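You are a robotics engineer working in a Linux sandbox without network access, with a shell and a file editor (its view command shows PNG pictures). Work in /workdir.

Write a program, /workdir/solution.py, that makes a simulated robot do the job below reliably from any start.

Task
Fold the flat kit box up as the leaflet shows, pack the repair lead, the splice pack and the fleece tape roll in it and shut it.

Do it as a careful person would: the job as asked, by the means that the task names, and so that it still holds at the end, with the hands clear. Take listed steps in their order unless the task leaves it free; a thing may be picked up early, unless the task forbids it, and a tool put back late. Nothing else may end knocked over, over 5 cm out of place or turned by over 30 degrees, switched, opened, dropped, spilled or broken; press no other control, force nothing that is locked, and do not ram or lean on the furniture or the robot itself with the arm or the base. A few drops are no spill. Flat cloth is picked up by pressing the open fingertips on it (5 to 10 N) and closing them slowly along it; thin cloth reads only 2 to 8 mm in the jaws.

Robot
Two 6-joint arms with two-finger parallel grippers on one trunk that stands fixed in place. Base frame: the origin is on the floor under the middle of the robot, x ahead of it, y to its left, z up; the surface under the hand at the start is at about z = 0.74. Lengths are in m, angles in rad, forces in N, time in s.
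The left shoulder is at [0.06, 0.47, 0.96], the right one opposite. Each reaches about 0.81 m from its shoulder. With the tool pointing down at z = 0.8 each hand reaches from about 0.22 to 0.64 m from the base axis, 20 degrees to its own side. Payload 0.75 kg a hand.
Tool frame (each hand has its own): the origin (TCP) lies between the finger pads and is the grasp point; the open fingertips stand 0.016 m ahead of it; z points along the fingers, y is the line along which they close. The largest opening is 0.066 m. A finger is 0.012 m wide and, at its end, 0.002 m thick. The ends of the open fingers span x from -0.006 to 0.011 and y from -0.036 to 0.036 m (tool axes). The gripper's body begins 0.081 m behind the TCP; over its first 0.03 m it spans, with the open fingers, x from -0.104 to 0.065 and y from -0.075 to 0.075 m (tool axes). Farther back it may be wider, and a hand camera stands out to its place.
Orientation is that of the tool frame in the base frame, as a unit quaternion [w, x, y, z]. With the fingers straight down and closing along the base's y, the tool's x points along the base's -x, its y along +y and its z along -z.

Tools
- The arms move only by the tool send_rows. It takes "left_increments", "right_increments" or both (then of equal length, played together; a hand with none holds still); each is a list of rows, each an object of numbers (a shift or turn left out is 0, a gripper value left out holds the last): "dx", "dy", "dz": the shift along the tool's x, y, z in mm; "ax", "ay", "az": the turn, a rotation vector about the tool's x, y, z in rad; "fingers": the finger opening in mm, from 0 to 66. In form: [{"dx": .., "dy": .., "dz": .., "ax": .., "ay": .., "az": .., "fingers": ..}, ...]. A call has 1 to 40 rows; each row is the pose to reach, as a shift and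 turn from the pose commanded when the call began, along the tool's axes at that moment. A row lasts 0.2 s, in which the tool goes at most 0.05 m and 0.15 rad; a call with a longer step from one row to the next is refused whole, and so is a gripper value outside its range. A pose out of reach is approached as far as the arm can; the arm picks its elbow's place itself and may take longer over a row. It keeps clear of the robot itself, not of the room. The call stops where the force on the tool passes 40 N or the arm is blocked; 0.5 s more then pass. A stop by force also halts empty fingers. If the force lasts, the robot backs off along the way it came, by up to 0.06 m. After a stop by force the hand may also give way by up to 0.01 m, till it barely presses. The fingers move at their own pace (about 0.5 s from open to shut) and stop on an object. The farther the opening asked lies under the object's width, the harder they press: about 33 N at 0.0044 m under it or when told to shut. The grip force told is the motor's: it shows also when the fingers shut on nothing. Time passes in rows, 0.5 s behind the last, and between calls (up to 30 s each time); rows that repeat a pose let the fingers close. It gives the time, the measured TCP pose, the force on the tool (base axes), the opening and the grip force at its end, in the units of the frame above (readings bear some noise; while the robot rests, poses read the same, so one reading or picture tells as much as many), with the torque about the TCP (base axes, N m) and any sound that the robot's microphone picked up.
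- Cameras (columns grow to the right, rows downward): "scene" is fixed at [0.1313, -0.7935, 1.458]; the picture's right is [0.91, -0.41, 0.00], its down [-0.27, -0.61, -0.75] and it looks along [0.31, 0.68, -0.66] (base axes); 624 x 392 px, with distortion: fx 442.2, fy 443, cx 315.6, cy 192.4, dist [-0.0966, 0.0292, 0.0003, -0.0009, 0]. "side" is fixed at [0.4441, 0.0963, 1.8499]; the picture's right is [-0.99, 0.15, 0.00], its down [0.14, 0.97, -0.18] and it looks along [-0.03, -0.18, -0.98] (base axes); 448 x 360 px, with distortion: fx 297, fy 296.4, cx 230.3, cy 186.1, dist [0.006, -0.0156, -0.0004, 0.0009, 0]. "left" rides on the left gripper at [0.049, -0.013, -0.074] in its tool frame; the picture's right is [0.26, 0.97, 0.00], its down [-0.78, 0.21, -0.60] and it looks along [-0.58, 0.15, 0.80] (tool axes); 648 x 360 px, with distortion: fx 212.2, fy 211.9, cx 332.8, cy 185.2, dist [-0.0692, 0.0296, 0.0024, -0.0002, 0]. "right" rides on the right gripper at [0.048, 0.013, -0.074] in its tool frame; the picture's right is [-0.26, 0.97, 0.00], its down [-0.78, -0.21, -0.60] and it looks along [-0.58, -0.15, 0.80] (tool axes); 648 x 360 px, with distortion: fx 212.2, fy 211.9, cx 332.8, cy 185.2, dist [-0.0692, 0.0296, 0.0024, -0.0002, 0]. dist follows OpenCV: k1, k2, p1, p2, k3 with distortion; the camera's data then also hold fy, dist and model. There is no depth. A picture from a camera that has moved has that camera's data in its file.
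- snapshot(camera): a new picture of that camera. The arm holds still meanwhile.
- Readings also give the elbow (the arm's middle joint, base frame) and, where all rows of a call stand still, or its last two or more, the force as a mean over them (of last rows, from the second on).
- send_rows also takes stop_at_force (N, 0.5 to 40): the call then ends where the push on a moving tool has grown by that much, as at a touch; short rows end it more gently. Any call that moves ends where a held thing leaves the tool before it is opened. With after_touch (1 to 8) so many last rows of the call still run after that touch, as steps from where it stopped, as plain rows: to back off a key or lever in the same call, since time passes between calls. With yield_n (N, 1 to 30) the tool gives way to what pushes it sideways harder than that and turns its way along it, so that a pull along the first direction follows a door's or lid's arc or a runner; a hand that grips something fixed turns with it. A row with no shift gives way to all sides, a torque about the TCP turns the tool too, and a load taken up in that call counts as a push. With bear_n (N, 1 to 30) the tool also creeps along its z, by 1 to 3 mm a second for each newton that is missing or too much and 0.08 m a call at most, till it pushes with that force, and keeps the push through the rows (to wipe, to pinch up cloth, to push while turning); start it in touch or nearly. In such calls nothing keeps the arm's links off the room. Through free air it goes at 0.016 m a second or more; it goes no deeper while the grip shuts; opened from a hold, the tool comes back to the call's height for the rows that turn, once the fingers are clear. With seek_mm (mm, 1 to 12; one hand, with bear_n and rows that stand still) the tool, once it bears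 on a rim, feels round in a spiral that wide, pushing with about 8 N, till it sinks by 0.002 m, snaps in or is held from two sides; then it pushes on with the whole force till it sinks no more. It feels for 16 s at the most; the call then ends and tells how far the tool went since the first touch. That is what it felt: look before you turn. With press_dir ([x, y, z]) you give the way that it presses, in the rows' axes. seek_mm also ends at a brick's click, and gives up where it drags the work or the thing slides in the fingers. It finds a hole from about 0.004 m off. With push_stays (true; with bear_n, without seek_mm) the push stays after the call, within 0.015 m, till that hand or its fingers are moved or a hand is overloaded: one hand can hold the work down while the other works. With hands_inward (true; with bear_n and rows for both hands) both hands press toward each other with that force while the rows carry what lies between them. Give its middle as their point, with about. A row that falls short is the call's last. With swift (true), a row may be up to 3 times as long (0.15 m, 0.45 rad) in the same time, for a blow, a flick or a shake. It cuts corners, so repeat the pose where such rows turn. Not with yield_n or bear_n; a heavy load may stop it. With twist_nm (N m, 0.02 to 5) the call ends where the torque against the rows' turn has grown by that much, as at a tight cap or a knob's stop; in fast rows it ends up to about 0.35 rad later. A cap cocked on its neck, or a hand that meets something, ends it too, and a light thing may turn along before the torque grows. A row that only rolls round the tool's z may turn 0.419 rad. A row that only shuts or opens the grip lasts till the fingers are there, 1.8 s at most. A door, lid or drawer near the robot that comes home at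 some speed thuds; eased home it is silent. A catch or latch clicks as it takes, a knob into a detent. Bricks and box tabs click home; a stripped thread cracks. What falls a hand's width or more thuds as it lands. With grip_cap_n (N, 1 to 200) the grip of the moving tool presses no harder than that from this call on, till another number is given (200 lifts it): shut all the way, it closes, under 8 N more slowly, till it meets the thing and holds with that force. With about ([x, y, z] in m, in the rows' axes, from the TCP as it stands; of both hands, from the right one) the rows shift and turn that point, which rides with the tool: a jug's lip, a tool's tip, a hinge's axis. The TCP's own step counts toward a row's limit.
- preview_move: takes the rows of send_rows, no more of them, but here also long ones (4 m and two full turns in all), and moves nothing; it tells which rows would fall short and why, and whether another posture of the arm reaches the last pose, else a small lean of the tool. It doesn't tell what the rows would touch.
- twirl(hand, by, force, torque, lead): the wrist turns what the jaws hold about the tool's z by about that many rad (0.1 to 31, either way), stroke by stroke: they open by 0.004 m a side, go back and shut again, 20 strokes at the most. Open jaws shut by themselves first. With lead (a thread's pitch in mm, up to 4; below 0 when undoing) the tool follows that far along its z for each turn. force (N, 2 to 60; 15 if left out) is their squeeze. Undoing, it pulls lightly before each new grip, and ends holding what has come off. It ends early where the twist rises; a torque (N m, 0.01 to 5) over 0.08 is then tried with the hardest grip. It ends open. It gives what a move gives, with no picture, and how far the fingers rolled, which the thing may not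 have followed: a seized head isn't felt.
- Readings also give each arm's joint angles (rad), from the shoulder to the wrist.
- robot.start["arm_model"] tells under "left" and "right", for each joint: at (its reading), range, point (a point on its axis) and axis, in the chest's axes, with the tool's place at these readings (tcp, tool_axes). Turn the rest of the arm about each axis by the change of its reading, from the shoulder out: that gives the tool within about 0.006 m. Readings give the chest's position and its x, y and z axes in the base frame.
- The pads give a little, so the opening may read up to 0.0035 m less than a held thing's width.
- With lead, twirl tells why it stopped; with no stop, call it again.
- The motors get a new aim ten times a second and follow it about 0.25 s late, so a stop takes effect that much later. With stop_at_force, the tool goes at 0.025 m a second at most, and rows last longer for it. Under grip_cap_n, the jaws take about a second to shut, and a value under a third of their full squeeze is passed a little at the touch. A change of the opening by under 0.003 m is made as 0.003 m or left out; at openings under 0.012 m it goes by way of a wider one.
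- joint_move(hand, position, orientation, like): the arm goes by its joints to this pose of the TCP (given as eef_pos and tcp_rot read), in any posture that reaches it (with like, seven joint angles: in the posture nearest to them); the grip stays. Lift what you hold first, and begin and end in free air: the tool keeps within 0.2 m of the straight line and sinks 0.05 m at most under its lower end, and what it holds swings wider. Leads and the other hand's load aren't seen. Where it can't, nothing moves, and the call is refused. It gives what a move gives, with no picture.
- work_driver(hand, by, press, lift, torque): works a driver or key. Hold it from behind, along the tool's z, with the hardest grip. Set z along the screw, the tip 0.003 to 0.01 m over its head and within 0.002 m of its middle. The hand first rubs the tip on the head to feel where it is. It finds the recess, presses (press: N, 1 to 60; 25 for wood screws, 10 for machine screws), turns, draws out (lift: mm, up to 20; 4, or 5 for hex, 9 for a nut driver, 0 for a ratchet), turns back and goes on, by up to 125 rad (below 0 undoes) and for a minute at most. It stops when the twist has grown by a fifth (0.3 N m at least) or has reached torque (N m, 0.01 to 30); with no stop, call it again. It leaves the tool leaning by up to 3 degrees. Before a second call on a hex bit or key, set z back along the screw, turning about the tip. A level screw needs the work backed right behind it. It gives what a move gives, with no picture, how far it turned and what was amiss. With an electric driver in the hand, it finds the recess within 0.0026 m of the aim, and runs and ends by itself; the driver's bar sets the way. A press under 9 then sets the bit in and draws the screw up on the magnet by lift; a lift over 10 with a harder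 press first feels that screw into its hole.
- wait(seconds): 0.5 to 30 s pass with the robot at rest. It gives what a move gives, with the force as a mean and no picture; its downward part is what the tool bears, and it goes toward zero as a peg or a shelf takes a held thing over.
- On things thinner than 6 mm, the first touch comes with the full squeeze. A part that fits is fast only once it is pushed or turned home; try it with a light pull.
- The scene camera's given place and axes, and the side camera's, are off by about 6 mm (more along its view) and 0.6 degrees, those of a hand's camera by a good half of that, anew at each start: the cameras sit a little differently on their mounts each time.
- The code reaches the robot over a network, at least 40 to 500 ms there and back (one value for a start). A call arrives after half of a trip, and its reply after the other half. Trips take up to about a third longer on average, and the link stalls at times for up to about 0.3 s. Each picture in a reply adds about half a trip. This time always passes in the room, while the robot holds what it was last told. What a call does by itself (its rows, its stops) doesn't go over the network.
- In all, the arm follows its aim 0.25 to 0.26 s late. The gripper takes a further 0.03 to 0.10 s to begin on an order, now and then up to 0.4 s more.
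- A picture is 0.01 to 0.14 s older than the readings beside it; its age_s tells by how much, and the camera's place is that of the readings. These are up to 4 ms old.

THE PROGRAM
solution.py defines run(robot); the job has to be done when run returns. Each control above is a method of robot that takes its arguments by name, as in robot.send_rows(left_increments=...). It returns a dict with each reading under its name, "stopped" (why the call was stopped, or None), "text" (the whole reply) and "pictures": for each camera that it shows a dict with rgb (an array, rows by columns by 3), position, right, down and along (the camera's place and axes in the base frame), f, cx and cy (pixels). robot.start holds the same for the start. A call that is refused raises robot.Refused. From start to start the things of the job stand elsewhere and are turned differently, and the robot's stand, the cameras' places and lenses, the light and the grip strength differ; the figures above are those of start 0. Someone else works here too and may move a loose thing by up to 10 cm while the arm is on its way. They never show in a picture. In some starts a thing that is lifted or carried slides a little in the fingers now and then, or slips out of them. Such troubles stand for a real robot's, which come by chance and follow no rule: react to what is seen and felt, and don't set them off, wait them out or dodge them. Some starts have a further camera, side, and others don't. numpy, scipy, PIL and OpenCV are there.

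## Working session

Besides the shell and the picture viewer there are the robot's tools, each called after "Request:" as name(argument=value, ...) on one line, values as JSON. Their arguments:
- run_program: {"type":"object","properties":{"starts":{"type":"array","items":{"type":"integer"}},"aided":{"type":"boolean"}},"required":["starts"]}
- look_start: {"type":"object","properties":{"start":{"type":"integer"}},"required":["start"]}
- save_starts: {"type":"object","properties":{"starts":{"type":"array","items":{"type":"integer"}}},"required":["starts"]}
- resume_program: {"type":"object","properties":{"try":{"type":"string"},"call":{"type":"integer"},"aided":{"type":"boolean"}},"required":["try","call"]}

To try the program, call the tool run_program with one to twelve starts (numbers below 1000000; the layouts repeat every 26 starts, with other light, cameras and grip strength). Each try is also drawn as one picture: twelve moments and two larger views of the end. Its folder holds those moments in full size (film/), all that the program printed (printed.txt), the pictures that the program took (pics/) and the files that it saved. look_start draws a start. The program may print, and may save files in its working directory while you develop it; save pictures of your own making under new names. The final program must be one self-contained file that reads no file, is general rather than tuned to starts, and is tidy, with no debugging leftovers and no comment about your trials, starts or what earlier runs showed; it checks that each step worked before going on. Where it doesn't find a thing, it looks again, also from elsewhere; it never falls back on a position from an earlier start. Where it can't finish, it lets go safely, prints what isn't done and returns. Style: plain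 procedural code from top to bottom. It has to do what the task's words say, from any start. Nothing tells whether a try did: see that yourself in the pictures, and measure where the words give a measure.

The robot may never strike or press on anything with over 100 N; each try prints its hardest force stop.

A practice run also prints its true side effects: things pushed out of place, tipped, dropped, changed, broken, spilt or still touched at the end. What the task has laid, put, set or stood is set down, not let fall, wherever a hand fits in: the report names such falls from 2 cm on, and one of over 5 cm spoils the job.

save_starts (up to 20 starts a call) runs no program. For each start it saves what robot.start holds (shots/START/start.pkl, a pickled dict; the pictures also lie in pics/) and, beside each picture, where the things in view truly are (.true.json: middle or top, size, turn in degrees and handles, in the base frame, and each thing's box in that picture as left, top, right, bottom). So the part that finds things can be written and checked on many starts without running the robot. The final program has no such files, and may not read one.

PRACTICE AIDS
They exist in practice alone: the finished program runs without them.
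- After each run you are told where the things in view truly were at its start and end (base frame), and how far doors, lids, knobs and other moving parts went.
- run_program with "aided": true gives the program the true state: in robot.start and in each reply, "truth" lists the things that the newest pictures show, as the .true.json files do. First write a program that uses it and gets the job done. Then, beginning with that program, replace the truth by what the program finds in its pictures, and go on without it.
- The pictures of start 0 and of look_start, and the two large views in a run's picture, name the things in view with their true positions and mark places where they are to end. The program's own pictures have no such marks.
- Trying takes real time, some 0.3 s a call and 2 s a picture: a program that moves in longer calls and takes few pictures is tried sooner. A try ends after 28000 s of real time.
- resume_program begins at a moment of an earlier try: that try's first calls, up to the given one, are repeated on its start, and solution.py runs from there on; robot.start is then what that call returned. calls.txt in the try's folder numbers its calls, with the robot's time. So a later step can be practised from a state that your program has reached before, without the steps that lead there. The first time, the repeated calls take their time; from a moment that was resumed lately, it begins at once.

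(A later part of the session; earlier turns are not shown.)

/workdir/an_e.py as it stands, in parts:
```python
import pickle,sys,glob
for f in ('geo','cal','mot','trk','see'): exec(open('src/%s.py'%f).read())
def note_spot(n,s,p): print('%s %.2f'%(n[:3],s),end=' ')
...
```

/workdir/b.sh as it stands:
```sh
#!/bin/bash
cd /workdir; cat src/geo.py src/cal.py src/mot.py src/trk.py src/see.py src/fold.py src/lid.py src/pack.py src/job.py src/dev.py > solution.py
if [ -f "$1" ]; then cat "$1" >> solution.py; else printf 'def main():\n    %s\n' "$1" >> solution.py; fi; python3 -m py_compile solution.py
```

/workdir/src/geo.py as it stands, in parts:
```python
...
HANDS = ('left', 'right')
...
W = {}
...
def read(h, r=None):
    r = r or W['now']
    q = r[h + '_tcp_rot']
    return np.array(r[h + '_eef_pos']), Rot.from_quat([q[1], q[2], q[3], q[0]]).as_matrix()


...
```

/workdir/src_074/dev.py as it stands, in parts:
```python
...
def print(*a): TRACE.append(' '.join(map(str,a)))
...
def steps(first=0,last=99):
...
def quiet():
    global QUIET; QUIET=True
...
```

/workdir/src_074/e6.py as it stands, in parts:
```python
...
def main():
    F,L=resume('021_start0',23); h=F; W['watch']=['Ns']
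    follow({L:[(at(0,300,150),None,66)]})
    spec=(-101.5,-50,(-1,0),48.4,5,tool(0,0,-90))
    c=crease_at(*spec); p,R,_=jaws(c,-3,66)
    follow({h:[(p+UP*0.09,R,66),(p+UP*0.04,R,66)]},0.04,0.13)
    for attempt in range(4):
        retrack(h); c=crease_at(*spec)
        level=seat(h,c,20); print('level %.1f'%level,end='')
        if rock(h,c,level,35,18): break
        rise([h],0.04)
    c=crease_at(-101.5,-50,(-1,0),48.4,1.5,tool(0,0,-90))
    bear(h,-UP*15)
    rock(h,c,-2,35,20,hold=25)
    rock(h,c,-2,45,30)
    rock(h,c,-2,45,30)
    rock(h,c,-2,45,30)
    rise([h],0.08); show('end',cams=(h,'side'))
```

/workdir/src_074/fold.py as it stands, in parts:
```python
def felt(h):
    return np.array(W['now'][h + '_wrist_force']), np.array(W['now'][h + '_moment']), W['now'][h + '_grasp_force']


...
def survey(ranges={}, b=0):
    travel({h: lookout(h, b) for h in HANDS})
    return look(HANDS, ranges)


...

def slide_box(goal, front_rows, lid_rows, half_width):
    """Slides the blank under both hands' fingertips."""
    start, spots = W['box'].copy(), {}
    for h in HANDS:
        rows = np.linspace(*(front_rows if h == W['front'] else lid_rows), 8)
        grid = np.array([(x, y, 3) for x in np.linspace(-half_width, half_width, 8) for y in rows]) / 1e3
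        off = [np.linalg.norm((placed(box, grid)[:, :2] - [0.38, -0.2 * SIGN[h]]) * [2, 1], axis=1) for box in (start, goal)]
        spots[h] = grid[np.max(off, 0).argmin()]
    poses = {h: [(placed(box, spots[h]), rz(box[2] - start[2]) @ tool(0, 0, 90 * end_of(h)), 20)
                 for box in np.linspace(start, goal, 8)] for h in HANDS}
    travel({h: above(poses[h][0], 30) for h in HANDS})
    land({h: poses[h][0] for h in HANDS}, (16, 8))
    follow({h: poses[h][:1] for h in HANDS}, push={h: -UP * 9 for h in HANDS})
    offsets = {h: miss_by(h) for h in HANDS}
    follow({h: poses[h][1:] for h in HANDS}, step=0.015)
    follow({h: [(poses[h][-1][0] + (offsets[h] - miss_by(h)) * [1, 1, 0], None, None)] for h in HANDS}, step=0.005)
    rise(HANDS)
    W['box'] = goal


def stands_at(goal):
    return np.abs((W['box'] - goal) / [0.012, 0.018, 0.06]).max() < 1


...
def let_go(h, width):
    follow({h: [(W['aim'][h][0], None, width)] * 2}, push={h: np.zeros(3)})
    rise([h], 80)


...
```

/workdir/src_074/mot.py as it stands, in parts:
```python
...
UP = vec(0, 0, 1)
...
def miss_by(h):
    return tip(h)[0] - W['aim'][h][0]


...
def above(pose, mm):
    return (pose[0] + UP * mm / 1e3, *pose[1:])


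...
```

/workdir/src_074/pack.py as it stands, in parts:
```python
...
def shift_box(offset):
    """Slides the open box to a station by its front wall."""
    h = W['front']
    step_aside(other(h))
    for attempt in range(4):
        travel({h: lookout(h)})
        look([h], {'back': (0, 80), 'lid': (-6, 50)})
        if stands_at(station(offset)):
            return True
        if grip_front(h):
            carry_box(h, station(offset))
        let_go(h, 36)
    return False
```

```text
start 119: the program ran to its end; ended at 1096 s after 644 calls; force stops 2, the hardest at 40 N; side effects: none; picture: runs/074_start119/film.png
truly, at the start (base frame, m): flat kit box middle [0.471, 0.046, 0.741], turned -178.0 degrees; repair lead middle [0.36, 0.432, 0.75], turned -108.0 degrees; flat kit box inside top [0.471, 0.045, 0.743], turned -178.0 degrees; splice pack middle [0.634, 0.454, 0.751], turned 158.0 degrees; fleece tape roll middle [0.329, -0.409, 0.749], turned -38.0 degrees; flat kit box right back ear middle [0.351, -0.084, 0.741], turned to 0.0 degrees (shut 90.0, open 0.0); flat kit box right side middle [0.346, 0.041, 0.741], turned to 0.0 degrees (shut 90.0, open 0.0); flat kit box right lid wing middle [0.365, -0.208, 0.741], turned to 0.0 degrees (shut 90.0, open 0.0); flat kit box back wall middle [0.476, -0.079, 0.741], turned to -0.0 degrees (shut 90.0, open 0.0); flat kit box right front ear middle [0.341, 0.169, 0.741], turned to -0.0 degrees (shut 90.0, open 0.0); flat kit box inner wall middle [0.464, 0.226, 0.741], turned to 0.0 degrees (shut 90.0, open 0.0); flat kit box lid middle [0.481, -0.2, 0.741], turned to 0.0 degrees (shut 90.0, open 0.0); flat kit box wall top middle [0.465, 0.199, 0.741], turned to -0.0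 degrees (shut 90.0, open 0.0); flat kit box front wall middle [0.466, 0.172, 0.741], turned to -0.0 degrees (shut 90.0, open 0.0); flat kit box left front ear middle [0.592, 0.179, 0.741], turned to -0.0 degrees (shut 90.0, open 0.0); flat kit box left back ear middle [0.601, -0.074, 0.741], turned to 0.0 degrees (shut 90.0, open 0.0)
truly, at the end (base frame, m): flat kit box middle [0.403, -0.001, 0.741], turned 179.0 degrees; repair lead middle [0.358, -0.004, 0.753], turned 90.0 degrees; flat kit box inside top [0.403, -0.003, 0.743], turned 179.0 degrees; splice pack middle [0.446, 0.039, 0.754], turned 90.0 degrees; fleece tape roll middle [0.439, -0.046, 0.752], turned 39.0 degrees; flat kit box wall top middle [0.404, 0.097, 0.79], turned to 80.8 degrees (shut 90.0, open 0.0); flat kit box front wall middle [0.404, 0.101, 0.766], turned to 89.5 degrees (shut 90.0, open 0.0); flat kit box inner wall middle [0.404, 0.094, 0.767], turned to 98.2 degrees (shut 90.0, open 0.0); flat kit box left front ear middle [0.477, 0.096, 0.766], turned to 89.6 degrees (shut 90.0, open 0.0); flat kit box back wall middle [0.401, -0.104, 0.766], turned to 87.5 degrees (shut 90.0, open 0.0); flat kit box lid flap middle [0.404, 0.089, 0.763], turned to 85.3 degrees (shut 90.0, open 0.0); flat kit box right front ear middle [0.332, 0.098, 0.765], turned to 89.6 degrees (shut 90.0, open 0.0); flat kit box left back ear middle [0.476, -0.101, 0.766], turned to 89.4 degrees (shut 90.0, open 0.0); flat kit box right back ear middle [0.327, -0.098, 0.765], turned to 89.4 degrees (shut 90.0, open 0.0); harness clip middle [0.779, -0.496, 0.752], turned -20.0 degrees
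truly, parts that move: flat kit box right back ear turns from 90 (shut) to 0 (open) degrees: 0 at the start, -27.9 to 152.2 on the way, 89.4 at the end; flat kit box right side turns from 90 (shut) to 0 (open) degrees: 0 at the start, 0 to 146.3 on the way, 90.1 at the end; flat kit box right lid wing turns from 90 (shut) to 0 (open) degrees: 0 at the start, 0 to 155.5 on the way, 92.3 at the end; flat kit box back wall turns from 90 (shut) to 0 (open) degrees: -0 at the start, -11.5 to 90.5 on the way, 87.5 at the end; flat kit box right front ear turns from 90 (shut) to 0 (open) degrees: -0 at the start, -27.9 to 140.7 on the way, 89.6 at the end; flat kit box inner wall turns from 90 (shut) to 0 (open) degrees: 0 at the start, 0 to 109.6 on the way, 98.2 at the end; flat kit box lid turns from 90 (shut) to 0 (open) degrees: 0 at the start, -10 to 94.5 on the way, 94.4 at the end; flat kit box wall top turns from 90 (shut) to 0 (open) degrees: -0 at the start, -0 to 98.2 on the way, 80.8 at the end
The box is folded, packed and shut.

start 120: the program ran to its end; ended at 1039 s after 666 calls; force stops 0; side effects: none; picture: runs/074_start120/film.png
truly, at the start (base frame, m): flat kit box middle [0.412, 0.199, 0.741], turned 169.0 degrees; repair lead middle [0.4, 0.54, 0.75], turned 107.0 degrees; flat kit box inside top [0.412, 0.197, 0.743], turned 169.0 degrees; splice pack middle [0.598, 0.429, 0.751], turned -45.0 degrees; fleece tape roll middle [0.446, -0.381, 0.749], turned 82.0 degrees; flat kit box right lid wing middle [0.25, -0.023, 0.741], turned to 0.0 degrees (shut 90.0, open 0.0); flat kit box lid middle [0.364, -0.043, 0.741], turned to 0.0 degrees (shut 90.0, open 0.0); flat kit box right back ear middle [0.265, 0.1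, 0.741], turned to 0.0 degrees (shut 90.0, open 0.0); flat kit box back wall middle [0.388, 0.076, 0.741], turned to -0.0 degrees (shut 90.0, open 0.0); flat kit box right front ear middle [0.314, 0.348, 0.741], turned to -0.0 degrees (shut 90.0, open 0.0); flat kit box lid flap middle [0.342, -0.157, 0.741], turned to 0.0 degrees (shut 90.0, open 0.0); flat kit box inner wall middle [0.447, 0.376, 0.741], turned to 0.0 degrees (shut 90.0, open 0.0); flat kit box wall top middle [0.442, 0.349, 0.741], turned to -0.0 degrees (shut 90.0, open 0.0); flat kit box front wall middle [0.437, 0.322, 0.741], turned to -0.0 degrees (shut 90.0, open 0.0); flat kit box left lid wing middle [0.477, -0.068, 0.741], turned to 0.0 degrees (shut 90.0, open 0.0); flat kit box right side middle [0.289, 0.223, 0.741], turned to 0.0 degrees (shut 90.0, open 0.0)
truly, at the end (base frame, m): flat kit box middle [0.403, 0.002, 0.741], turned 179.0 degrees; repair lead middle [0.358, -0.006, 0.753], turned -91.0 degrees; flat kit box inside top [0.403, 0.0, 0.743], turned 179.0 degrees; splice pack middle [0.44, 0.033, 0.754], turned -91.0 degrees; fleece tape roll middle [0.443, -0.051, 0.752], turned 151.0 degrees; flat kit box wall top middle [0.405, 0.1, 0.79], turned to 81.6 degrees (shut 90.0, open 0.0); flat kit box front wall middle [0.405, 0.104, 0.766], turned to 89.5 degrees (shut 90.0, open 0.0); flat kit box back wall middle [0.401, -0.101, 0.766], turned to 87.5 degrees (shut 90.0, open 0.0); flat kit box inner wall middle [0.405, 0.097, 0.767], turned to 97.5 degrees (shut 90.0, open 0.0); flat kit box left front ear middle [0.477, 0.099, 0.766], turned to 89.6 degrees (shut 90.0, open 0.0); flat kit box left back ear middle [0.475, -0.098, 0.766], turned to 89.4 degrees (shut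 90.0, open 0.0); flat kit box lid flap middle [0.405, 0.092, 0.763], turned to 85.3 degrees (shut 90.0, open 0.0); flat kit box right back ear middle [0.326, -0.095, 0.765], turned to 89.4 degrees (shut 90.0, open 0.0); harness clip middle [0.779, -0.446, 0.752], turned -20.0 degrees
truly, parts that move: flat kit box right lid wing turns from 90 (shut) to 0 (open) degrees: 0 at the start, 0 to 156.7 on the way, 93 at the end; flat kit box lid turns from 90 (shut) to 0 (open) degrees: 0 at the start, -7.7 to 94.5 on the way, 94.4 at the end; flat kit box right back ear turns from 90 (shut) to 0 (open) degrees: 0 at the start, -21.2 to 150.1 on the way, 89.4 at the end; flat kit box back wall turns from 90 (shut) to 0 (open) degrees: -0 at the start, -12.3 to 90.5 on the way, 87.5 at the end; flat kit box right front ear turns from 90 (shut) to 0 (open) degrees: -0 at the start, -21.2 to 142.3 on the way, 89.6 at the end; flat kit box lid flap turns from 90 (shut) to 0 (open) degrees: 0 at the start, 0 to 108.9 on the way, 85.3 at the end; flat kit box inner wall turns from 90 (shut) to 0 (open) degrees: 0 at the start, 0 to 110.4 on the way, 97.5 at the end; flat kit box wall top turns from 90 (shut) to 0 (open) degrees: -0 at the start, -0 to 98.4 on the way, 81.6 at the end
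The box is folded, packed and shut.

start 121: the program ran to its end; ended at 1198 s after 683 calls; force stops 0; side effects: none; picture: runs/074_start121/film.png
truly, at the start (base frame, m): flat kit box middle [0.504, 0.216, 0.741], turned 174.0 degrees; repair lead middle [0.731, 0.407, 0.75], turned -68.0 degrees; flat kit box inside top [0.504, 0.214, 0.743], turned 174.0 degrees; splice pack middle [0.61, 0.496, 0.751], turned 124.0 degrees; fleece tape roll middle [0.628, -0.367, 0.749], turned -52.0 degrees; flat kit box right front ear middle [0.392, 0.355, 0.741], turned to -0.0 degrees (shut 90.0, open 0.0); flat kit box right side middle [0.379, 0.228, 0.741], turned to 0.0 degrees (shut 90.0, open 0.0); flat kit box front wall middle [0.517, 0.341, 0.741], turned to -0.0 degrees (shut 90.0, open 0.0); flat kit box wall top middle [0.519, 0.369, 0.741], turned to -0.0 degrees (shut 90.0, open 0.0); flat kit box inner wall middle [0.522, 0.395, 0.741], turned to 0.0 degrees (shut 90.0, open 0.0); flat kit box right lid wing middle [0.365, -0.021, 0.741], turned to 0.0 degrees (shut 90.0, open 0.0); flat kit box right back ear middle [0.367, 0.104, 0.741], turned to 0.0 degrees (shut 90.0, open 0.0); flat kit box lid middle [0.481, -0.029, 0.741], turned to 0.0 degrees (shut 90.0, open 0.0); flat kit box lid flap middle [0.469, -0.145, 0.741], turned to 0.0 degrees (shut 90.0, open 0.0); flat kit box back wall middle [0.492, 0.091, 0.741], turned to -0.0 degrees (shut 90.0, open 0.0); flat kit box left front ear middle [0.642, 0.331, 0.741], turned to -0.0 degrees (shut 90.0, open 0.0)
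truly, at the end (base frame, m): flat kit box middle [0.4, 0.002, 0.741], turned 179.0 degrees; repair lead middle [0.359, 0.005, 0.753], turned 89.0 degrees; flat kit box inside top [0.4, 0.001, 0.743], turned 179.0 degrees; splice pack middle [0.439, 0.041, 0.754], turned -90.0 degrees; fleece tape roll middle [0.437, -0.056, 0.752], turned 22.0 degrees; flat kit box wall top middle [0.401, 0.101, 0.79], turned to 80.8 degrees (shut 90.0, open 0.0); flat kit box front wall middle [0.401, 0.104, 0.766], turned to 89.5 degrees (shut 90.0, open 0.0); flat kit box inner wall middle [0.401, 0.097, 0.767], turned to 98.2 degrees (shut 90.0, open 0.0); flat kit box back wall middle [0.398, -0.1, 0.766], turned to 87.5 degrees (shut 90.0, open 0.0); flat kit box left front ear middle [0.473, 0.1, 0.765], turned to 89.6 degrees (shut 90.0, open 0.0); flat kit box lid flap middle [0.401, 0.093, 0.763], turned to 85.3 degrees (shut 90.0, open 0.0); flat kit box right front ear middle [0.329, 0.102, 0.765], turned to 89.6 degrees (shut 90.0, open 0.0); flat kit box left back ear middle [0.472, -0.097, 0.765], turned to 89.4 degrees (shut 90.0, open 0.0); flat kit box right back ear middle [0.324, -0.095, 0.765], turned to 89.4 degrees (shut 90.0, open 0.0)
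truly, parts that move: flat kit box right front ear turns from 90 (shut) to 0 (open) degrees: -0 at the start, -20.2 to 142.1 on the way, 89.6 at the end; flat kit box right side turns from 90 (shut) to 0 (open) degrees: 0 at the start, 0 to 143.4 on the way, 90.5 at the end; flat kit box front wall turns from 90 (shut) to 0 (open) degrees: -0 at the start, -0 to 90.6 on the way, 89.5 at the end; flat kit box wall top turns from 90 (shut) to 0 (open) degrees: -0 at the start, -0 to 98.4 on the way, 80.8 at the end; flat kit box inner wall turns from 90 (shut) to 0 (open) degrees: 0 at the start, 0 to 109.7 on the way, 98.2 at the end; flat kit box right lid wing turns from 90 (shut) to 0 (open) degrees: 0 at the start, -0.1 to 155.9 on the way, 92.6 at the end; flat kit box right back ear turns from 90 (shut) to 0 (open) degrees: 0 at the start, -20.2 to 153.2 on the way, 89.4 at the end; flat kit box lid turns from 90 (shut) to 0 (open) degrees: 0 at the start, -4.6 to 94.5 on the way, 94.4 at the end
The box is folded, packed and shut.

start 122: the program ran to its end; ended at 152 s after 118 calls; force stops 0; side effects: none; picture: runs/074_start122/film.png
truly, at the start (base frame, m): flat kit box middle [0.461, 0.086, 0.741], turned 154.0 degrees; repair lead middle [0.386, 0.356, 0.75], turned -122.0 degrees; flat kit box inside top [0.46, 0.084, 0.743], turned 154.0 degrees; splice pack middle [0.615, 0.34, 0.751], turned -151.0 degrees; fleece tape roll middle [0.453, -0.506, 0.749], turned 57.0 degrees; flat kit box right lid wing middle [0.248, -0.088, 0.741], turned to 0.0 degrees (shut 90.0, open 0.0); flat kit box right back ear middle [0.294, 0.028, 0.741], turned to 0.0 degrees (shut 90.0, open 0.0); flat kit box right front ear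 middle [0.404, 0.255, 0.741], turned to -0.0 degrees (shut 90.0, open 0.0); flat kit box lid middle [0.353, -0.136, 0.741], turned to 0.0 degrees (shut 90.0, open 0.0); flat kit box back wall middle [0.406, -0.027, 0.741], turned to -0.0 degrees (shut 90.0, open 0.0); flat kit box right side middle [0.348, 0.141, 0.741], turned to 0.0 degrees (shut 90.0, open 0.0); flat kit box front wall middle [0.516, 0.199, 0.741], turned to -0.0 degrees (shut 90.0, open 0.0); flat kit box lid flap middle [0.303, -0.24, 0.741], turned to 0.0 degrees (shut 90.0, open 0.0); flat kit box wall top middle [0.528, 0.223, 0.741], turned to -0.0 degrees (shut 90.0, open 0.0); flat kit box inner wall middle [0.54, 0.248, 0.741], turned to 0.0 degrees (shut 90.0, open 0.0); flat kit box left lid wing middle [0.456, -0.189, 0.741], turned to 0.0 degrees (shut 90.0, open 0.0)
truly, at the end (base frame, m): flat kit box middle [0.442, 0.048, 0.742], turned 178.0 degrees; repair lead middle [0.406, 0.38, 0.75], turned 179.0 degrees; flat kit box inside top [0.442, 0.046, 0.743], turned 178.0 degrees; splice pack middle [0.594, 0.38, 0.751], turned 179.0 degrees; fleece tape roll middle [0.453, -0.506, 0.749], turned 57.0 degrees; flat kit box lid flap middle [0.431, -0.315, 0.742], turned to 0.3 degrees (shut 90.0, open 0.0); flat kit box inner wall middle [0.448, 0.227, 0.742], turned to 0.1 degrees (shut 90.0, open 0.0); flat kit box wall top middle [0.447, 0.201, 0.741], turned to 0.0 degrees (shut 90.0, open 0.0); flat kit box lid middle [0.435, -0.199, 0.741], turned to -0.0 degrees (shut 90.0, open 0.0); flat kit box front wall middle [0.446, 0.173, 0.742], turned to -0.1 degrees (shut 90.0, open 0.0); flat kit box right lid wing middle [0.319, -0.198, 0.742], turned to 0.2 degrees (shut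 90.0, open 0.0); flat kit box left lid wing middle [0.551, -0.205, 0.742], turned to 0.3 degrees (shut 90.0, open 0.0); flat kit box right front ear middle [0.321, 0.179, 0.742], turned to 0.0 degrees (shut 90.0, open 0.0); flat kit box left front ear middle [0.572, 0.171, 0.742], turned to 0.1 degrees (shut 90.0, open 0.0); flat kit box back wall middle [0.439, -0.078, 0.741], turned to 0.0 degrees (shut 90.0, open 0.0); flat kit box right back ear middle [0.313, -0.074, 0.742], turned to 0.1 degrees (shut 90.0, open 0.0)
truly, parts that move: flat kit box right lid wing turns from 90 (shut) to 0 (open) degrees: 0 at the start, 0 to 0.2 on the way, 0.2 at the end; flat kit box right back ear turns from 90 (shut) to 0 (open) degrees: 0 at the start, 0 to 0.1 on the way, 0.1 at the end; flat kit box right front ear turns from 90 (shut) to 0 (open) degrees: -0 at the start, -0 to -0 on the way, 0 at the end; flat kit box lid turns from 90 (shut) to 0 (open) degrees: 0 at the start, 0 to 0 on the way, -0 at the end; flat kit box back wall turns from 90 (shut) to 0 (open) degrees: -0 at the start, -0.1 to -0 on the way, 0 at the end; flat kit box right side turns from 90 (shut) to 0 (open) degrees: 0 at the start, 0 to 0.2 on the way, 0.2 at the end; flat kit box front wall turns from 90 (shut) to 0 (open) degrees: -0 at the start, -0.1 to -0 on the way, -0.1 at the end; flat kit box lid flap turns from 90 (shut) to 0 (open) degrees: 0 at the start, 0 to 0.3 on the way, 0.3 at the end
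Not done: make room for the blank; fold the sides up; fold the ears in; roll the front wall and lock it; crease the wings and the flap; raise the back wall and the lid; pack the three things; shut the lid
```

View /workdir/runs/074_start118/film.png

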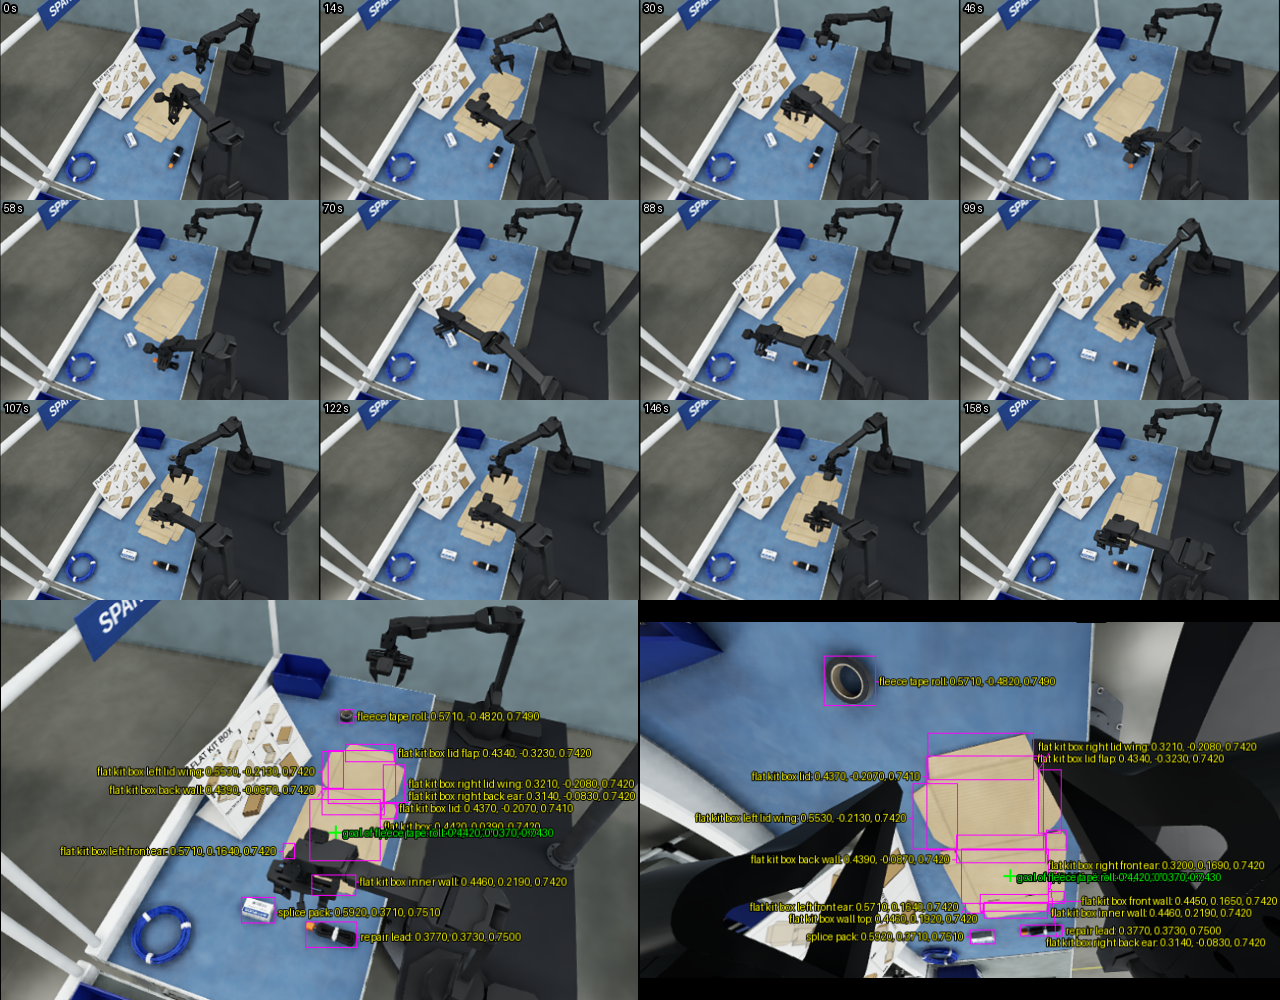

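```bash
cd /workdir && sed -n '60,119p' runs/074_start118/calls.txt | awk '{printf "%s:%s:%s ", $1,$2,substr($4,1,4)}'; echo; ls runs/074_start118 runs/074_start118/pics | tr '\n' ' '; cat psheet.py
```

```text
60:84.0:send 61:85.3:send 62:86.8:send 63:88.1:send 64:89.6:send 65:89.8:snap 66:93.4:send 67:93.6:snap 68:93.9:snap 69:96.3:send 70:97.2:send 71:98.0:send 72:99.2:send 73:100.1:send 74:102.2:send 75:103.3:send 76:104.8:send 77:106.5:send 78:106.6:snap 79:106.9:snap 80:107.3:snap 81:111.2:send 82:112.1:send 83:113.0:send 84:114.3:send 85:115.2:send 86:117.3:send 87:118.2:send 88:119.7:send 89:121.5:send 90:121.7:snap 91:122.0:snap 92:124.4:send 93:125.3:send 94:126.4:send 95:127.5:send 96:128.4:send 97:130.5:send 98:131.4:send 99:132.9:send 100:134.6:send 101:134.7:snap 102:135.1:snap 103:137.6:send 104:138.5:send 105:139.4:send 106:140.5:send 107:141.4:send 108:143.5:send 109:144.4:send 110:145.9:send 111:147.6:send 112:147.8:snap 113:148.1:snap 114:149.5:send 115:150.3:send 116:152.7:send 117:153.8:send 118:154.7:send 119:157.6:send 
runs/074_start118: calls.txt film film.png pics printed.txt solution.py  runs/074_start118/pics: 000_left.json 000_left.png 000_right.json 000_right.png 000_scene.json 000_scene.png 000_side.json 000_side.png 002_left.json 002_left.png 003_right.json 003_right.png 006_left.json 006_left.png 007_right.json 007_right.png 009_left.json 009_left.png 010_right.json 010_right.png 013_left.json 013_left.png 014_right.json 014_right.png 016_left.json 016_left.png 017_right.json 017_right.png 021_scene.json 021_scene.png 023_left.json 023_left.png 024_right.json 024_right.png 026_left.json 026_left.png 027_right.json 027_right.png 030_left.json 030_left.png 031_right.json 031_right.png 036_left.json 036_left.png 038_left.json 038_left.png 056_left.json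 056_left.png 058_left.json 058_left.png 061_left.json 061_left.png 078_left.json 078_left.png 081_left.json 081_left.png 082_right.json 082_right.png 094_left.json 094_left.png 095_right.json 095_right.png 096_scene.json 096_scene.png 108_left.json 108_left.png 109_right.json 109_right.png 120_left.json 120_left.png 121_right.json 121_right.png 133_left.json 133_left.png 134_right.json 134_right.png import sys,glob,cv2,numpy as np,os
# usage: psheet.py run lo-hi|a,b,c [cols] -> v/a.jpg from the pics folder
a=sys.argv[2]; cols=int(sys.argv[3]) if len(sys.argv)>3 else 3
sel=(lambda n:n in map(int,a.split(','))) if ',' in a else (lambda n:int(a.split('-')[0])<=n<=int(a.split('-')[1]))
ims=[]
for f in sorted(glob.glob(sys.argv[1]+'/pics/*.png'),key=lambda f:int(os.path.basename(f).split('_')[0])):
    if sel(int(os.path.basename(f).split('_')[0])):
        im=cv2.imread(f); c=np.zeros((392,648,3),np.uint8); c[:im.shape[0],:im.shape[1]]=im[:392,:648]
        cv2.putText(c,os.path.basename(f)[:-4],(4,385),0,0.8,(0,255,255),2); ims.append(c)
while len(ims)%cols: ims.append(ims[0]*0)
S=np.vstack([np.hstack(ims[i:i+cols]) for i in range(0,len(ims),cols)])
if S.shape[1]>1500: S=cv2.resize(S,None,fx=1500/S.shape[1],fy=1500/S.shape[1],interpolation=cv2.INTER_AREA)
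cv2.imwrite('v/a.jpg',S); print(S.shape)
```

```bash
cd /workdir && cat > src/t3.py <<'E'
_follow=follow
def follow(routes,*a,**k):
    r=_follow(routes,*a,**k)
    if W.get('dbg') and len(routes)==2:
        print('   #%d'%W['calls'],*['%s aim%s miss%s F%s'%(h[0],(W['aim'][h][0]*1e3).round(),(miss_by(h)*1e3).round(1),felt(h)[0].round()) for h in HANDS])
    return r
_slide=slide_box
def slide_box(*a):
    W['dbg']=1; print('slide',W['box']*[1e3,1e3,57.3],a[0]*[1e3,1e3,57.3]); _slide(*a); W['dbg']=0
def main():
    quiet(); steps(0,1)
E
./b.sh src/t3.py
```

```text
(no output)
```

Request:
run_program(starts=[118,122], aided=true)

```text
start 118: the program ran to its end; ended at 135 s after 104 calls; force stops 0; side effects: none; picture: runs/075_start118/film.png
truly, at the start (base frame, m): flat kit box middle [0.488, 0.023, 0.741], turned 166.0 degrees; repair lead middle [0.338, 0.304, 0.75], turned 79.0 degrees; flat kit box inside top [0.488, 0.021, 0.743], turned 166.0 degrees; splice pack middle [0.618, 0.282, 0.751], turned -45.0 degrees; fleece tape roll middle [0.571, -0.482, 0.749], turned 54.0 degrees; flat kit box right front ear middle [0.397, 0.177, 0.741], turned to -0.0 degrees (shut 90.0, open 0.0); flat kit box right side middle [0.366, 0.053, 0.741], turned to 0.0 degrees (shut 90.0, open 0.0); flat kit box wall top middle [0.525, 0.171, 0.741], turned to -0.0 degrees (shut 90.0, open 0.0); flat kit box front wall middle [0.519, 0.145, 0.741], turned to -0.0 degrees (shut 90.0, open 0.0); flat kit box inner wall middle [0.532, 0.198, 0.741], turned to 0.0 degrees (shut 90.0, open 0.0); flat kit box right lid wing middle [0.315, -0.191, 0.741], turned to 0.0 degrees (shut 90.0, open 0.0); flat kit box right back ear middle [0.336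, -0.068, 0.741], turned to 0.0 degrees (shut 90.0, open 0.0); flat kit box lid middle [0.429, -0.216, 0.741], turned to 0.0 degrees (shut 90.0, open 0.0); flat kit box back wall middle [0.458, -0.099, 0.741], turned to -0.0 degrees (shut 90.0, open 0.0); flat kit box lid flap middle [0.401, -0.329, 0.741], turned to 0.0 degrees (shut 90.0, open 0.0); flat kit box left front ear middle [0.641, 0.116, 0.741], turned to -0.0 degrees (shut 90.0, open 0.0)
truly, at the end (base frame, m): flat kit box middle [0.449, 0.038, 0.742], turned 177.0 degrees; repair lead middle [0.379, 0.373, 0.75], turned 0.0 degrees; flat kit box inside top [0.449, 0.036, 0.743], turned 177.0 degrees; splice pack middle [0.592, 0.372, 0.751], turned -1.0 degrees; fleece tape roll middle [0.571, -0.482, 0.749], turned 54.0 degrees; flat kit box back wall middle [0.443, -0.088, 0.742], turned to -0.0 degrees (shut 90.0, open 0.0); flat kit box wall top middle [0.456, 0.191, 0.742], turned to 0.3 degrees (shut 90.0, open 0.0); flat kit box front wall middle [0.455, 0.164, 0.742], turned to -0.0 degrees (shut 90.0, open 0.0); flat kit box inner wall middle [0.457, 0.218, 0.742], turned to 0.0 degrees (shut 90.0, open 0.0); flat kit box lid middle [0.438, -0.208, 0.741], turned to 0.0 degrees (shut 90.0, open 0.0); flat kit box right front ear middle [0.329, 0.171, 0.742], turned to 0.0 degrees (shut 90.0, open 0.0); flat kit box right back ear middle [0.318, -0.081, 0.742], turned to 0.0 degrees (shut 90.0, open 0.0); flat kit box left back ear middle [0.569, -0.093, 0.742], turned to 0.0 degrees (shut 90.0, open 0.0); flat kit box left front ear middle [0.58, 0.16, 0.742], turned to 0.0 degrees (shut 90.0, open 0.0); flat kit box right lid wing middle [0.322, -0.206, 0.742], turned to 0.1 degrees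 (shut 90.0, open 0.0); flat kit box left lid wing middle [0.554, -0.217, 0.742], turned to 0.0 degrees (shut 90.0, open 0.0)
truly, parts that move: flat kit box right front ear turns from 90 (shut) to 0 (open) degrees: -0 at the start, -0 to 0.1 on the way, 0 at the end; flat kit box right side turns from 90 (shut) to 0 (open) degrees: 0 at the start, 0 to 0 on the way, 0 at the end; flat kit box wall top turns from 90 (shut) to 0 (open) degrees: -0 at the start, -0 to 0.3 on the way, 0.3 at the end; flat kit box front wall turns from 90 (shut) to 0 (open) degrees: -0 at the start, -0.1 to -0 on the way, -0 at the end; flat kit box inner wall turns from 90 (shut) to 0 (open) degrees: 0 at the start, 0 to 0 on the way, 0 at the end; flat kit box right lid wing turns from 90 (shut) to 0 (open) degrees: 0 at the start, 0 to 0.1 on the way, 0.1 at the end; flat kit box right back ear turns from 90 (shut) to 0 (open) degrees: 0 at the start, 0 to 0 on the way, 0 at the end; flat kit box lid turns from 90 (shut) to 0 (open) degrees: 0 at the start, 0 to 0 on the way, 0 at the end
0#16 1#104 t134 stops 0

start 122: the program ran to its end; ended at 130 s after 103 calls; force stops 0; side effects: none; picture: runs/075_start122/film.png
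truly, at the start (base frame, m): flat kit box middle [0.461, 0.086, 0.741], turned 154.0 degrees; repair lead middle [0.386, 0.356, 0.75], turned -122.0 degrees; flat kit box inside top [0.46, 0.084, 0.743], turned 154.0 degrees; splice pack middle [0.615, 0.34, 0.751], turned -151.0 degrees; fleece tape roll middle [0.453, -0.506, 0.749], turned 57.0 degrees; flat kit box right lid wing middle [0.248, -0.088, 0.741], turned to 0.0 degrees (shut 90.0, open 0.0); flat kit box right back ear middle [0.294, 0.028, 0.741], turned to 0.0 degrees (shut 90.0, open 0.0); flat kit box right front ear middle [0.404, 0.255, 0.741], turned to -0.0 degrees (shut 90.0, open 0.0); flat kit box lid middle [0.353, -0.136, 0.741], turned to 0.0 degrees (shut 90.0, open 0.0); flat kit box back wall middle [0.406, -0.027, 0.741], turned to -0.0 degrees (shut 90.0, open 0.0); flat kit box right side middle [0.348, 0.141, 0.741], turned to 0.0 degrees (shut 90.0, open 0.0); flat kit box front wall middle [0.516, 0.199, 0.741], turned to -0.0 degrees (shut 90.0, open 0.0); flat kit box lid flap middle [0.303, -0.24, 0.741], turned to 0.0 degrees (shut 90.0, open 0.0); flat kit box wall top middle [0.528, 0.223, 0.741], turned to -0.0 degrees (shut 90.0, open 0.0); flat kit box inner wall middle [0.54, 0.248, 0.741], turned to 0.0 degrees (shut 90.0, open 0.0); flat kit box left lid wing middle [0.456, -0.189, 0.741], turned to 0.0 degrees (shut 90.0, open 0.0)
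truly, at the end (base frame, m): flat kit box middle [0.446, 0.05, 0.742], turned 178.0 degrees; repair lead middle [0.408, 0.381, 0.75], turned 179.0 degrees; flat kit box inside top [0.446, 0.048, 0.743], turned 178.0 degrees; splice pack middle [0.593, 0.379, 0.751], turned 180.0 degrees; fleece tape roll middle [0.453, -0.506, 0.749], turned 57.0 degrees; flat kit box wall top middle [0.453, 0.203, 0.742], turned to 0.2 degrees (shut 90.0, open 0.0); flat kit box back wall middle [0.441, -0.076, 0.742], turned to -0.0 degrees (shut 90.0, open 0.0); flat kit box front wall middle [0.452, 0.175, 0.742], turned to -0.0 degrees (shut 90.0, open 0.0); flat kit box inner wall middle [0.454, 0.23, 0.742], turned to 0.0 degrees (shut 90.0, open 0.0); flat kit box lid middle [0.436, -0.196, 0.741], turned to 0.0 degrees (shut 90.0, open 0.0); flat kit box right front ear middle [0.326, 0.182, 0.742], turned to -0.0 degrees (shut 90.0, open 0.0); flat kit box right back ear middle [0.315, -0.07, 0.742], turned to 0.1 degrees (shut 90.0, open 0.0); flat kit box left back ear middle [0.566, -0.081, 0.742], turned to 0.2 degrees (shut 90.0, open 0.0); flat kit box left front ear middle [0.577, 0.172, 0.742], turned to 0.0 degrees (shut 90.0, open 0.0); flat kit box right lid wing middle [0.32, -0.195, 0.742], turned to 0.2 degrees (shut 90.0, open 0.0); flat kit box left lid wing middle [0.551, -0.205, 0.742], turned to 0.2 degrees (shut 90.0, open 0.0)
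truly, parts that move: flat kit box right lid wing turns from 90 (shut) to 0 (open) degrees: 0 at the start, 0 to 0.2 on the way, 0.2 at the end; flat kit box right back ear turns from 90 (shut) to 0 (open) degrees: 0 at the start, 0 to 0.1 on the way, 0.1 at the end; flat kit box right front ear turns from 90 (shut) to 0 (open) degrees: -0 at the start, -0 to 0.1 on the way, -0 at the end; flat kit box lid turns from 90 (shut) to 0 (open) degrees: 0 at the start, 0 to 0.1 on the way, 0 at the end; flat kit box back wall turns from 90 (shut) to 0 (open) degrees: -0 at the start, -0.1 to -0 on the way, -0 at the end; flat kit box right side turns from 90 (shut) to 0 (open) degrees: 0 at the start, 0 to 0.1 on the way, 0.1 at the end; flat kit box front wall turns from 90 (shut) to 0 (open) degrees: -0 at the start, -0.1 to -0 on the way, -0 at the end; flat kit box lid flap turns from 90 (shut) to 0 (open) degrees: 0 at the start, 0 to 0.4 on the way, 0.4 at the end
0#16 1#103 t129 stops 0
```

```bash
cd /workdir && for s in 118 122; do grep -v "spot\|grip\|put" runs/075_start$s/trace.txt | cut -c1-170; done
```

```text
== 0 find the box #0 t0
cal 14 0.1 [ 479.47   31.92 2905.19]
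== True  |488 23 741 166 t0
== 1 make room for the blank #16 t17
  resync [  0.   0.   0.  11.   0. -13.] #43 w37.4 g18 F7
fit #69 q0.73 478 33 166.4 d-10 10 0.4
slide [477.69  32.68 166.41] [430.    50.   180.01]
   #70 l aim[435. 152. 773.] miss[-0.4  1.1  0.8] F[ 4. -3.  4.] r aim[ 370. -199.  773.] miss[-0.4  0.2 -0.5] F[2. 2. 5.]
   #71 l aim[435. 152. 759.] miss[-1.   1.1  0.3] F[ 1. -2.  4.] r aim[ 370. -199.  759.] miss[-1.5  0.4 -0.7] F[2. 1. 4.]
   #72 l aim[435. 152. 751.] miss[ 0.4  2.9 -1.6] F[-12.   9.   4.] r aim[ 370. -199.  751.] miss[-0.2  1.6  0.1] F[-8. -7.  6.]
   #73 l aim[435. 152. 743.] miss[ 0.9  0.4 -0.3] F[-10.   9.   5.] r aim[ 370. -199.  743.] miss[1.  0.7 0.4] F[3. 2. 6.]
   #74 l aim[435. 152. 743.] miss[ 1.1  0.2 -1.3] F[10. -9. 12.] r aim[ 370. -199.  743.] miss[ 0.7  0.7 -0.5] F[-1.  1. 13.]
   #75 l aim[360. 156. 743.] miss[ 3.9  3.2 -0.2] F[12. -9. -2.] r aim[ 380. -200.  743.] miss[-1.7  1.6 -0.1] F[-10.  -5.  11.]
   #76 l aim[357. 153. 743.] miss[4.5 4.6 0.2] F[ 3.  2. -0.] r aim[ 382. -201.  743.] miss[-3.3  1.7 -0.8] F[-12.  -6.  12.]
   #77 l aim[357. 153. 830.] miss[ 0.4 -0.5  1.1] F[ 0.  2. -8.] r aim[ 382. -201.  830.] miss[2.  1.1 0.8] F[-1.  0. -8.]
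fit #81 q0.75 459 41 172.7 d-11 10 0.7
fit #81 q0.75 459 41 172.7 d-11 10 0.7
slide [459.38  40.93 172.71] [430.    50.   180.01]
   #82 l aim[406. 176. 773.] miss[3.8 1.5 0.1] F[ 2. -2.  5.] r aim[ 378. -201.  773.] miss[0.  1.5 1.6] F[2. 1. 5.]
   #83 l aim[406. 176. 759.] miss[2.3 0.  0.8] F[ 2. -4.  5.] r aim[ 378. -201.  759.] miss[-0.   1.5  0.4] F[3. 3. 5.]
   #84 l aim[406. 176. 751.] miss[ 0.8 -0.1 -0.1] F[ 4. -2.  5.] r aim[ 378. -201.  751.] miss[-1.1  0.  -0.3] F[1. 2. 5.]
   #85 l aim[406. 176. 743.] miss[-0.7  0.6 -0.6] F[0. 1. 6.] r aim[ 378. -201.  743.] miss[ 1.3 -0.4  0.1] F[2. 3. 5.]
   #86 l aim[406. 176. 743.] miss[-0.9  0.8 -1. ] F[ 2. -1. 12.] r aim[ 378. -201.  743.] miss[1.6 0.2 0.1] F[-3. -2. 11.]
   #87 l aim[360. 177. 743.] miss[ 2.2  3.2 -0.1] F[12. -9. -2.] r aim[ 380. -200.  743.] miss[-0.3 -0.7 -0.1] F[-10.  -8.  10.]
   #88 l aim[357. 175. 743.] miss[ 2.8  4.9 -0.3] F[13. -8. -2.] r aim[ 382. -199.  743.] miss[-2.4 -2.3 -0.3] F[-11.  -7.  11.]
   #89 l aim[357. 175. 830.] miss[-0.5  0.6  1.8] F[-1.  1. -8.] r aim[ 382. -199.  830.] miss[ 1.4 -1.8  0.8] F[-1. -1. -8.]
fit #92 q0.73 449 44 175.3 d-11 10 0.3
slide [449.32  43.74 175.34] [430.    50.   180.01]
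   #93 l aim[392. 198. 773.] miss[1.7 1.4 1.1] F[ 4. -1.  4.] r aim[ 379. -201.  773.] miss[2.2 0.2 1. ] F[1. 1. 4.]
   #94 l aim[392. 198. 759.] miss[1.7 1.7 0.8] F[ 3. -2.  5.] r aim[ 379. -201.  759.] miss[1.9 0.  0.7] F[1. 3. 5.]
   #95 l aim[392. 198. 751.] miss[-0.9  0.2 -0.8] F[ 0. -1.  5.] r aim[ 379. -201.  751.] miss[ 0.1  1.2 -0.4] F[4. 1. 5.]
   #96 l aim[392. 198. 743.] miss[-1.1  0.4  0.1] F[0. 2. 5.] r aim[ 379. -201.  743.] miss[-1.3 -0.8 -0.1] F[0. 2. 5.]
   #97 l aim[392. 198. 743.] miss[-1.  -0.5 -1.6] F[ 9. -7. 14.] r aim[ 379. -201.  743.] miss[-0.7 -0.2 -0.1] F[-2. -1. 10.]
   #98 l aim[360. 199. 743.] miss[ 1.6  2.7 -0.5] F[14. -7. -2.] r aim[ 380. -200.  743.] miss[-0.7 -0.2 -0.4] F[-7. -6. 11.]
   #99 l aim[357. 195. 743.] miss[ 4.2  5.5 -0.1] F[12. -3.  0.] r aim[ 380. -200.  743.] miss[-0.8 -0.2 -0.4] F[-7. -5. 11.]
   #100 l aim[357. 195. 830.] miss[-0.2 -0.9  0.8] F[-2.  2. -9.] r aim[ 380. -200.  830.] miss[-0.2 -0.2  0.6] F[-0. -1. -8.]
fit #103 q0.72 439 48 177.9 d-10 10 0.9
== True  |449 38 742 177 t0
== 0 find the box #0 t0
cal 14 0.1 [ 454.38   85.74 2690.4 ]
== True  |461 86 741 154 t0
== 1 make room for the blank #16 t17
fit #69 q0.71 454 86 154.2 d-7 -0 0.2
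slide [454.31  85.55 154.23] [430.    50.   180.01]
   #70 l aim[419. 173. 773.] miss[1.7 3.1 0.9] F[ 4. -2.  5.] r aim[ 345. -117.  773.] miss[ 0.8 -2.  -1.8] F[2. 4. 5.]
   #71 l aim[419. 173. 759.] miss[1.5 2.8 2. ] F[ 2. -1.  5.] r aim[ 345. -117.  759.] miss[ 0.3 -2.6 -2.2] F[3. 4. 6.]
   #72 l aim[419. 173. 751.] miss[ 0.7  2.7 -0.7] F[-10.  10.   5.] r aim[ 345. -117.  751.] miss[-1.7 -5.  -2.6] F[ -8. -11.   4.]
   #73 l aim[419. 173. 743.] miss[ 0.6 -0.3 -0.3] F[-10.   9.   5.] r aim[ 345. -117.  743.] miss[ 0.6 -0.7  0.5] F[-10. -12.   7.]
   #74 l aim[419. 173. 743.] miss[ 1.8 -1.3 -0.5] F[ 12. -10.  15.] r aim[ 345. -117.  743.] miss[ 0.8 -0.  -0.4] F[ 6.  7. 15.]
   #75 l aim[360. 113. 743.] miss[ 4.   4.6 -0.7] F[-4. 12. 12.] r aim[ 420. -180.  743.] miss[-9.4  7.4 -0.1] F[-16.  -6.  12.]
   #76 l aim[358. 107. 743.] miss[4.3 3.4 0.3] F[-5. 12. 11.] r aim[ 430. -187.  743.] miss[-9.1  9.5  0. ] F[-18.  -4.  13.]
   #77 l aim[358. 107. 830.] miss[ 0.1 -0.9  1.1] F[-1.  2. -8.] r aim[ 430. -187.  830.] miss[-2.8  0.3 -3. ] F[-2. -3. -9.]
fit #80 q0.67 448 55 171.8 d-7 -1 0.8
slide [447.66  55.37 171.77] [430.    50.   180.01]
   #81 l aim[400. 212. 773.] miss[1.4 0.7 1.7] F[ 4. -2.  5.] r aim[ 362. -185.  773.] miss[ 4.4 -0.3  2.4] F[4. 3. 5.]
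   #82 l aim[400. 212. 759.] miss[0.4 0.2 0.8] F[ 2. -2.  6.] r aim[ 362. -185.  759.] miss[ 3.1 -0.3  1.4] F[5. 4. 5.]
   #83 l aim[400. 212. 751.] miss[ 0.2 -0.7  0.7] F[-10.   7.   6.] r aim[ 362. -185.  751.] miss[-0.   0.5 -0.9] F[-2. -4.  4.]
   #84 l aim[400. 212. 743.] miss[1.8 1.1 0.1] F[ 3. -2.  5.] r aim[ 362. -185.  743.] miss[0.  0.6 0.9] F[-6. -6.  5.]
   #85 l aim[400. 212. 743.] miss[1.8 0.1 0.1] F[ 4. -3. 13.] r aim[ 362. -185.  743.] miss[-0.5  0.5  0. ] F[ 0. -1. 10.]
   #86 l aim[360. 199. 743.] miss[3.4 4.1 0.1] F[11. -6. -5.] r aim[ 380. -200.  743.] miss[-5.8  4.   0.2] F[-12.  -4.  14.]
   #87 l aim[358. 195. 743.] miss[2.  3.9 0. ] F[-8. 12.  7.] r aim[ 385. -204.  743.] miss[-5.8  5.  -0.3] F[-15.  -5.  14.]
   #88 l aim[358. 195. 830.] miss[2.9 0.3 4.6] F[-2.  1. -9.] r aim[ 385. -204.  830.] miss[ 1.8  0.1 -0. ] F[-2. -2. -8.]
fit #91 q0.73 446 49 176.4 d-6 -0 0.4
slide [445.53  48.7  176.42] [430.    50.   180.01]
   #92 l aim[385. 201. 773.] miss[ 2.8  3.4 -1.1] F[0. 1. 5.] r aim[ 380. -198.  773.] miss[2.1 0.8 1.2] F[4. 3. 4.]
   #93 l aim[385. 201. 759.] miss[ 0.6  4.1 -1.1] F[-1.  2.  5.] r aim[ 380. -198.  759.] miss[1.9 0.8 1.2] F[3. 4. 6.]
   #94 l aim[385. 201. 751.] miss[ 1.  -0.4  0.1] F[ 1. -0.  5.] r aim[ 380. -198.  751.] miss[0.5 2.4 1. ] F[3. 4. 5.]
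   #95 l aim[385. 201. 743.] miss[-0.1 -0.5  0.4] F[-4.  6.  6.] r aim[ 380. -198.  743.] miss[-1.6 -0.7  0.2] F[-1.  1.  8.]
   #96 l aim[385. 201. 743.] miss[ 0.2 -1.5 -0. ] F[ 6. -5. 13.] r aim[ 380. -198.  743.] miss[-2.2 -0.7 -0.2] F[ 0.  3. 14.]
   #97 l aim[360. 199. 743.] miss[3.  0.3 0.4] F[ 8. -4. -4.] r aim[ 380. -200.  743.] miss[-2.7  0.4 -0.2] F[11. 10.  2.]
   #98 l aim[357. 197. 743.] miss[2.7 0.  0.2] F[13. -8. -2.] r aim[ 380. -201.  743.] miss[-3.4  1.1  0.2] F[10. 10.  2.]
   #99 l aim[357. 197. 830.] miss[-1.4 -1.6  1. ] F[-1.  2. -8.] r aim[ 380. -201.  830.] miss[-0.8 -0.3  0.1] F[-3. -2. -9.]
fit #102 q0.72 439 49 177.7 d-7 -1 -0.3
== True  |446 50 742 178 t0
```

```bash
cd /workdir && python3 - <<'E'
def sub(f,a,b):
    f='src/%s.py'%f; s=open(f).read(); assert s.count(a)==1,(f,a,s.count(a)); open(f,'w').write(s.replace(a,b))
sub('fold',"def slide_box(goal, front_rows, lid_rows, half_width):","def slide_box(goal, force, front_rows, lid_rows, half_width):")
sub('fold',"""push={h: -UP * 9 for h in HANDS})
    offsets = {h: miss_by(h) for h in HANDS}
    follow({h: poses[h][1:] for h in HANDS}, step=0.015)
""","""push={h: -UP * force for h in HANDS})
    offsets = {h: miss_by(h) for h in HANDS}
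    poses = {h: [above(pose, min(0, offsets[h][2] * 1e3)) for pose in poses[h]] for h in HANDS}
    follow({h: poses[h][1:] for h in HANDS}, step=0.015)
""")
sub('fold',"""    for attempt in range(4):
        if stands_at(goal):
            return True
        slide_box(goal, *(((-170, -20), (190, 330), 70) if flat else ((-20, 0), (240, 260), 10)))
        survey()
    return False
""","""    for force in (11, 13, 15, 17, 13, 15):
        if not stands_at(goal):
            slide_box(goal, force, *(((-170, -20), (190, 330), 70) if flat else ((-20, 0), (240, 260), 10)))
            survey()
    return stands_at(goal)
""")
sub('pack',"""        let_go(h, 36)
    return False
""","""        let_go(h, 36)
    return False
""")
E
./b.sh src/t3.py
```

```text
(no output)
```

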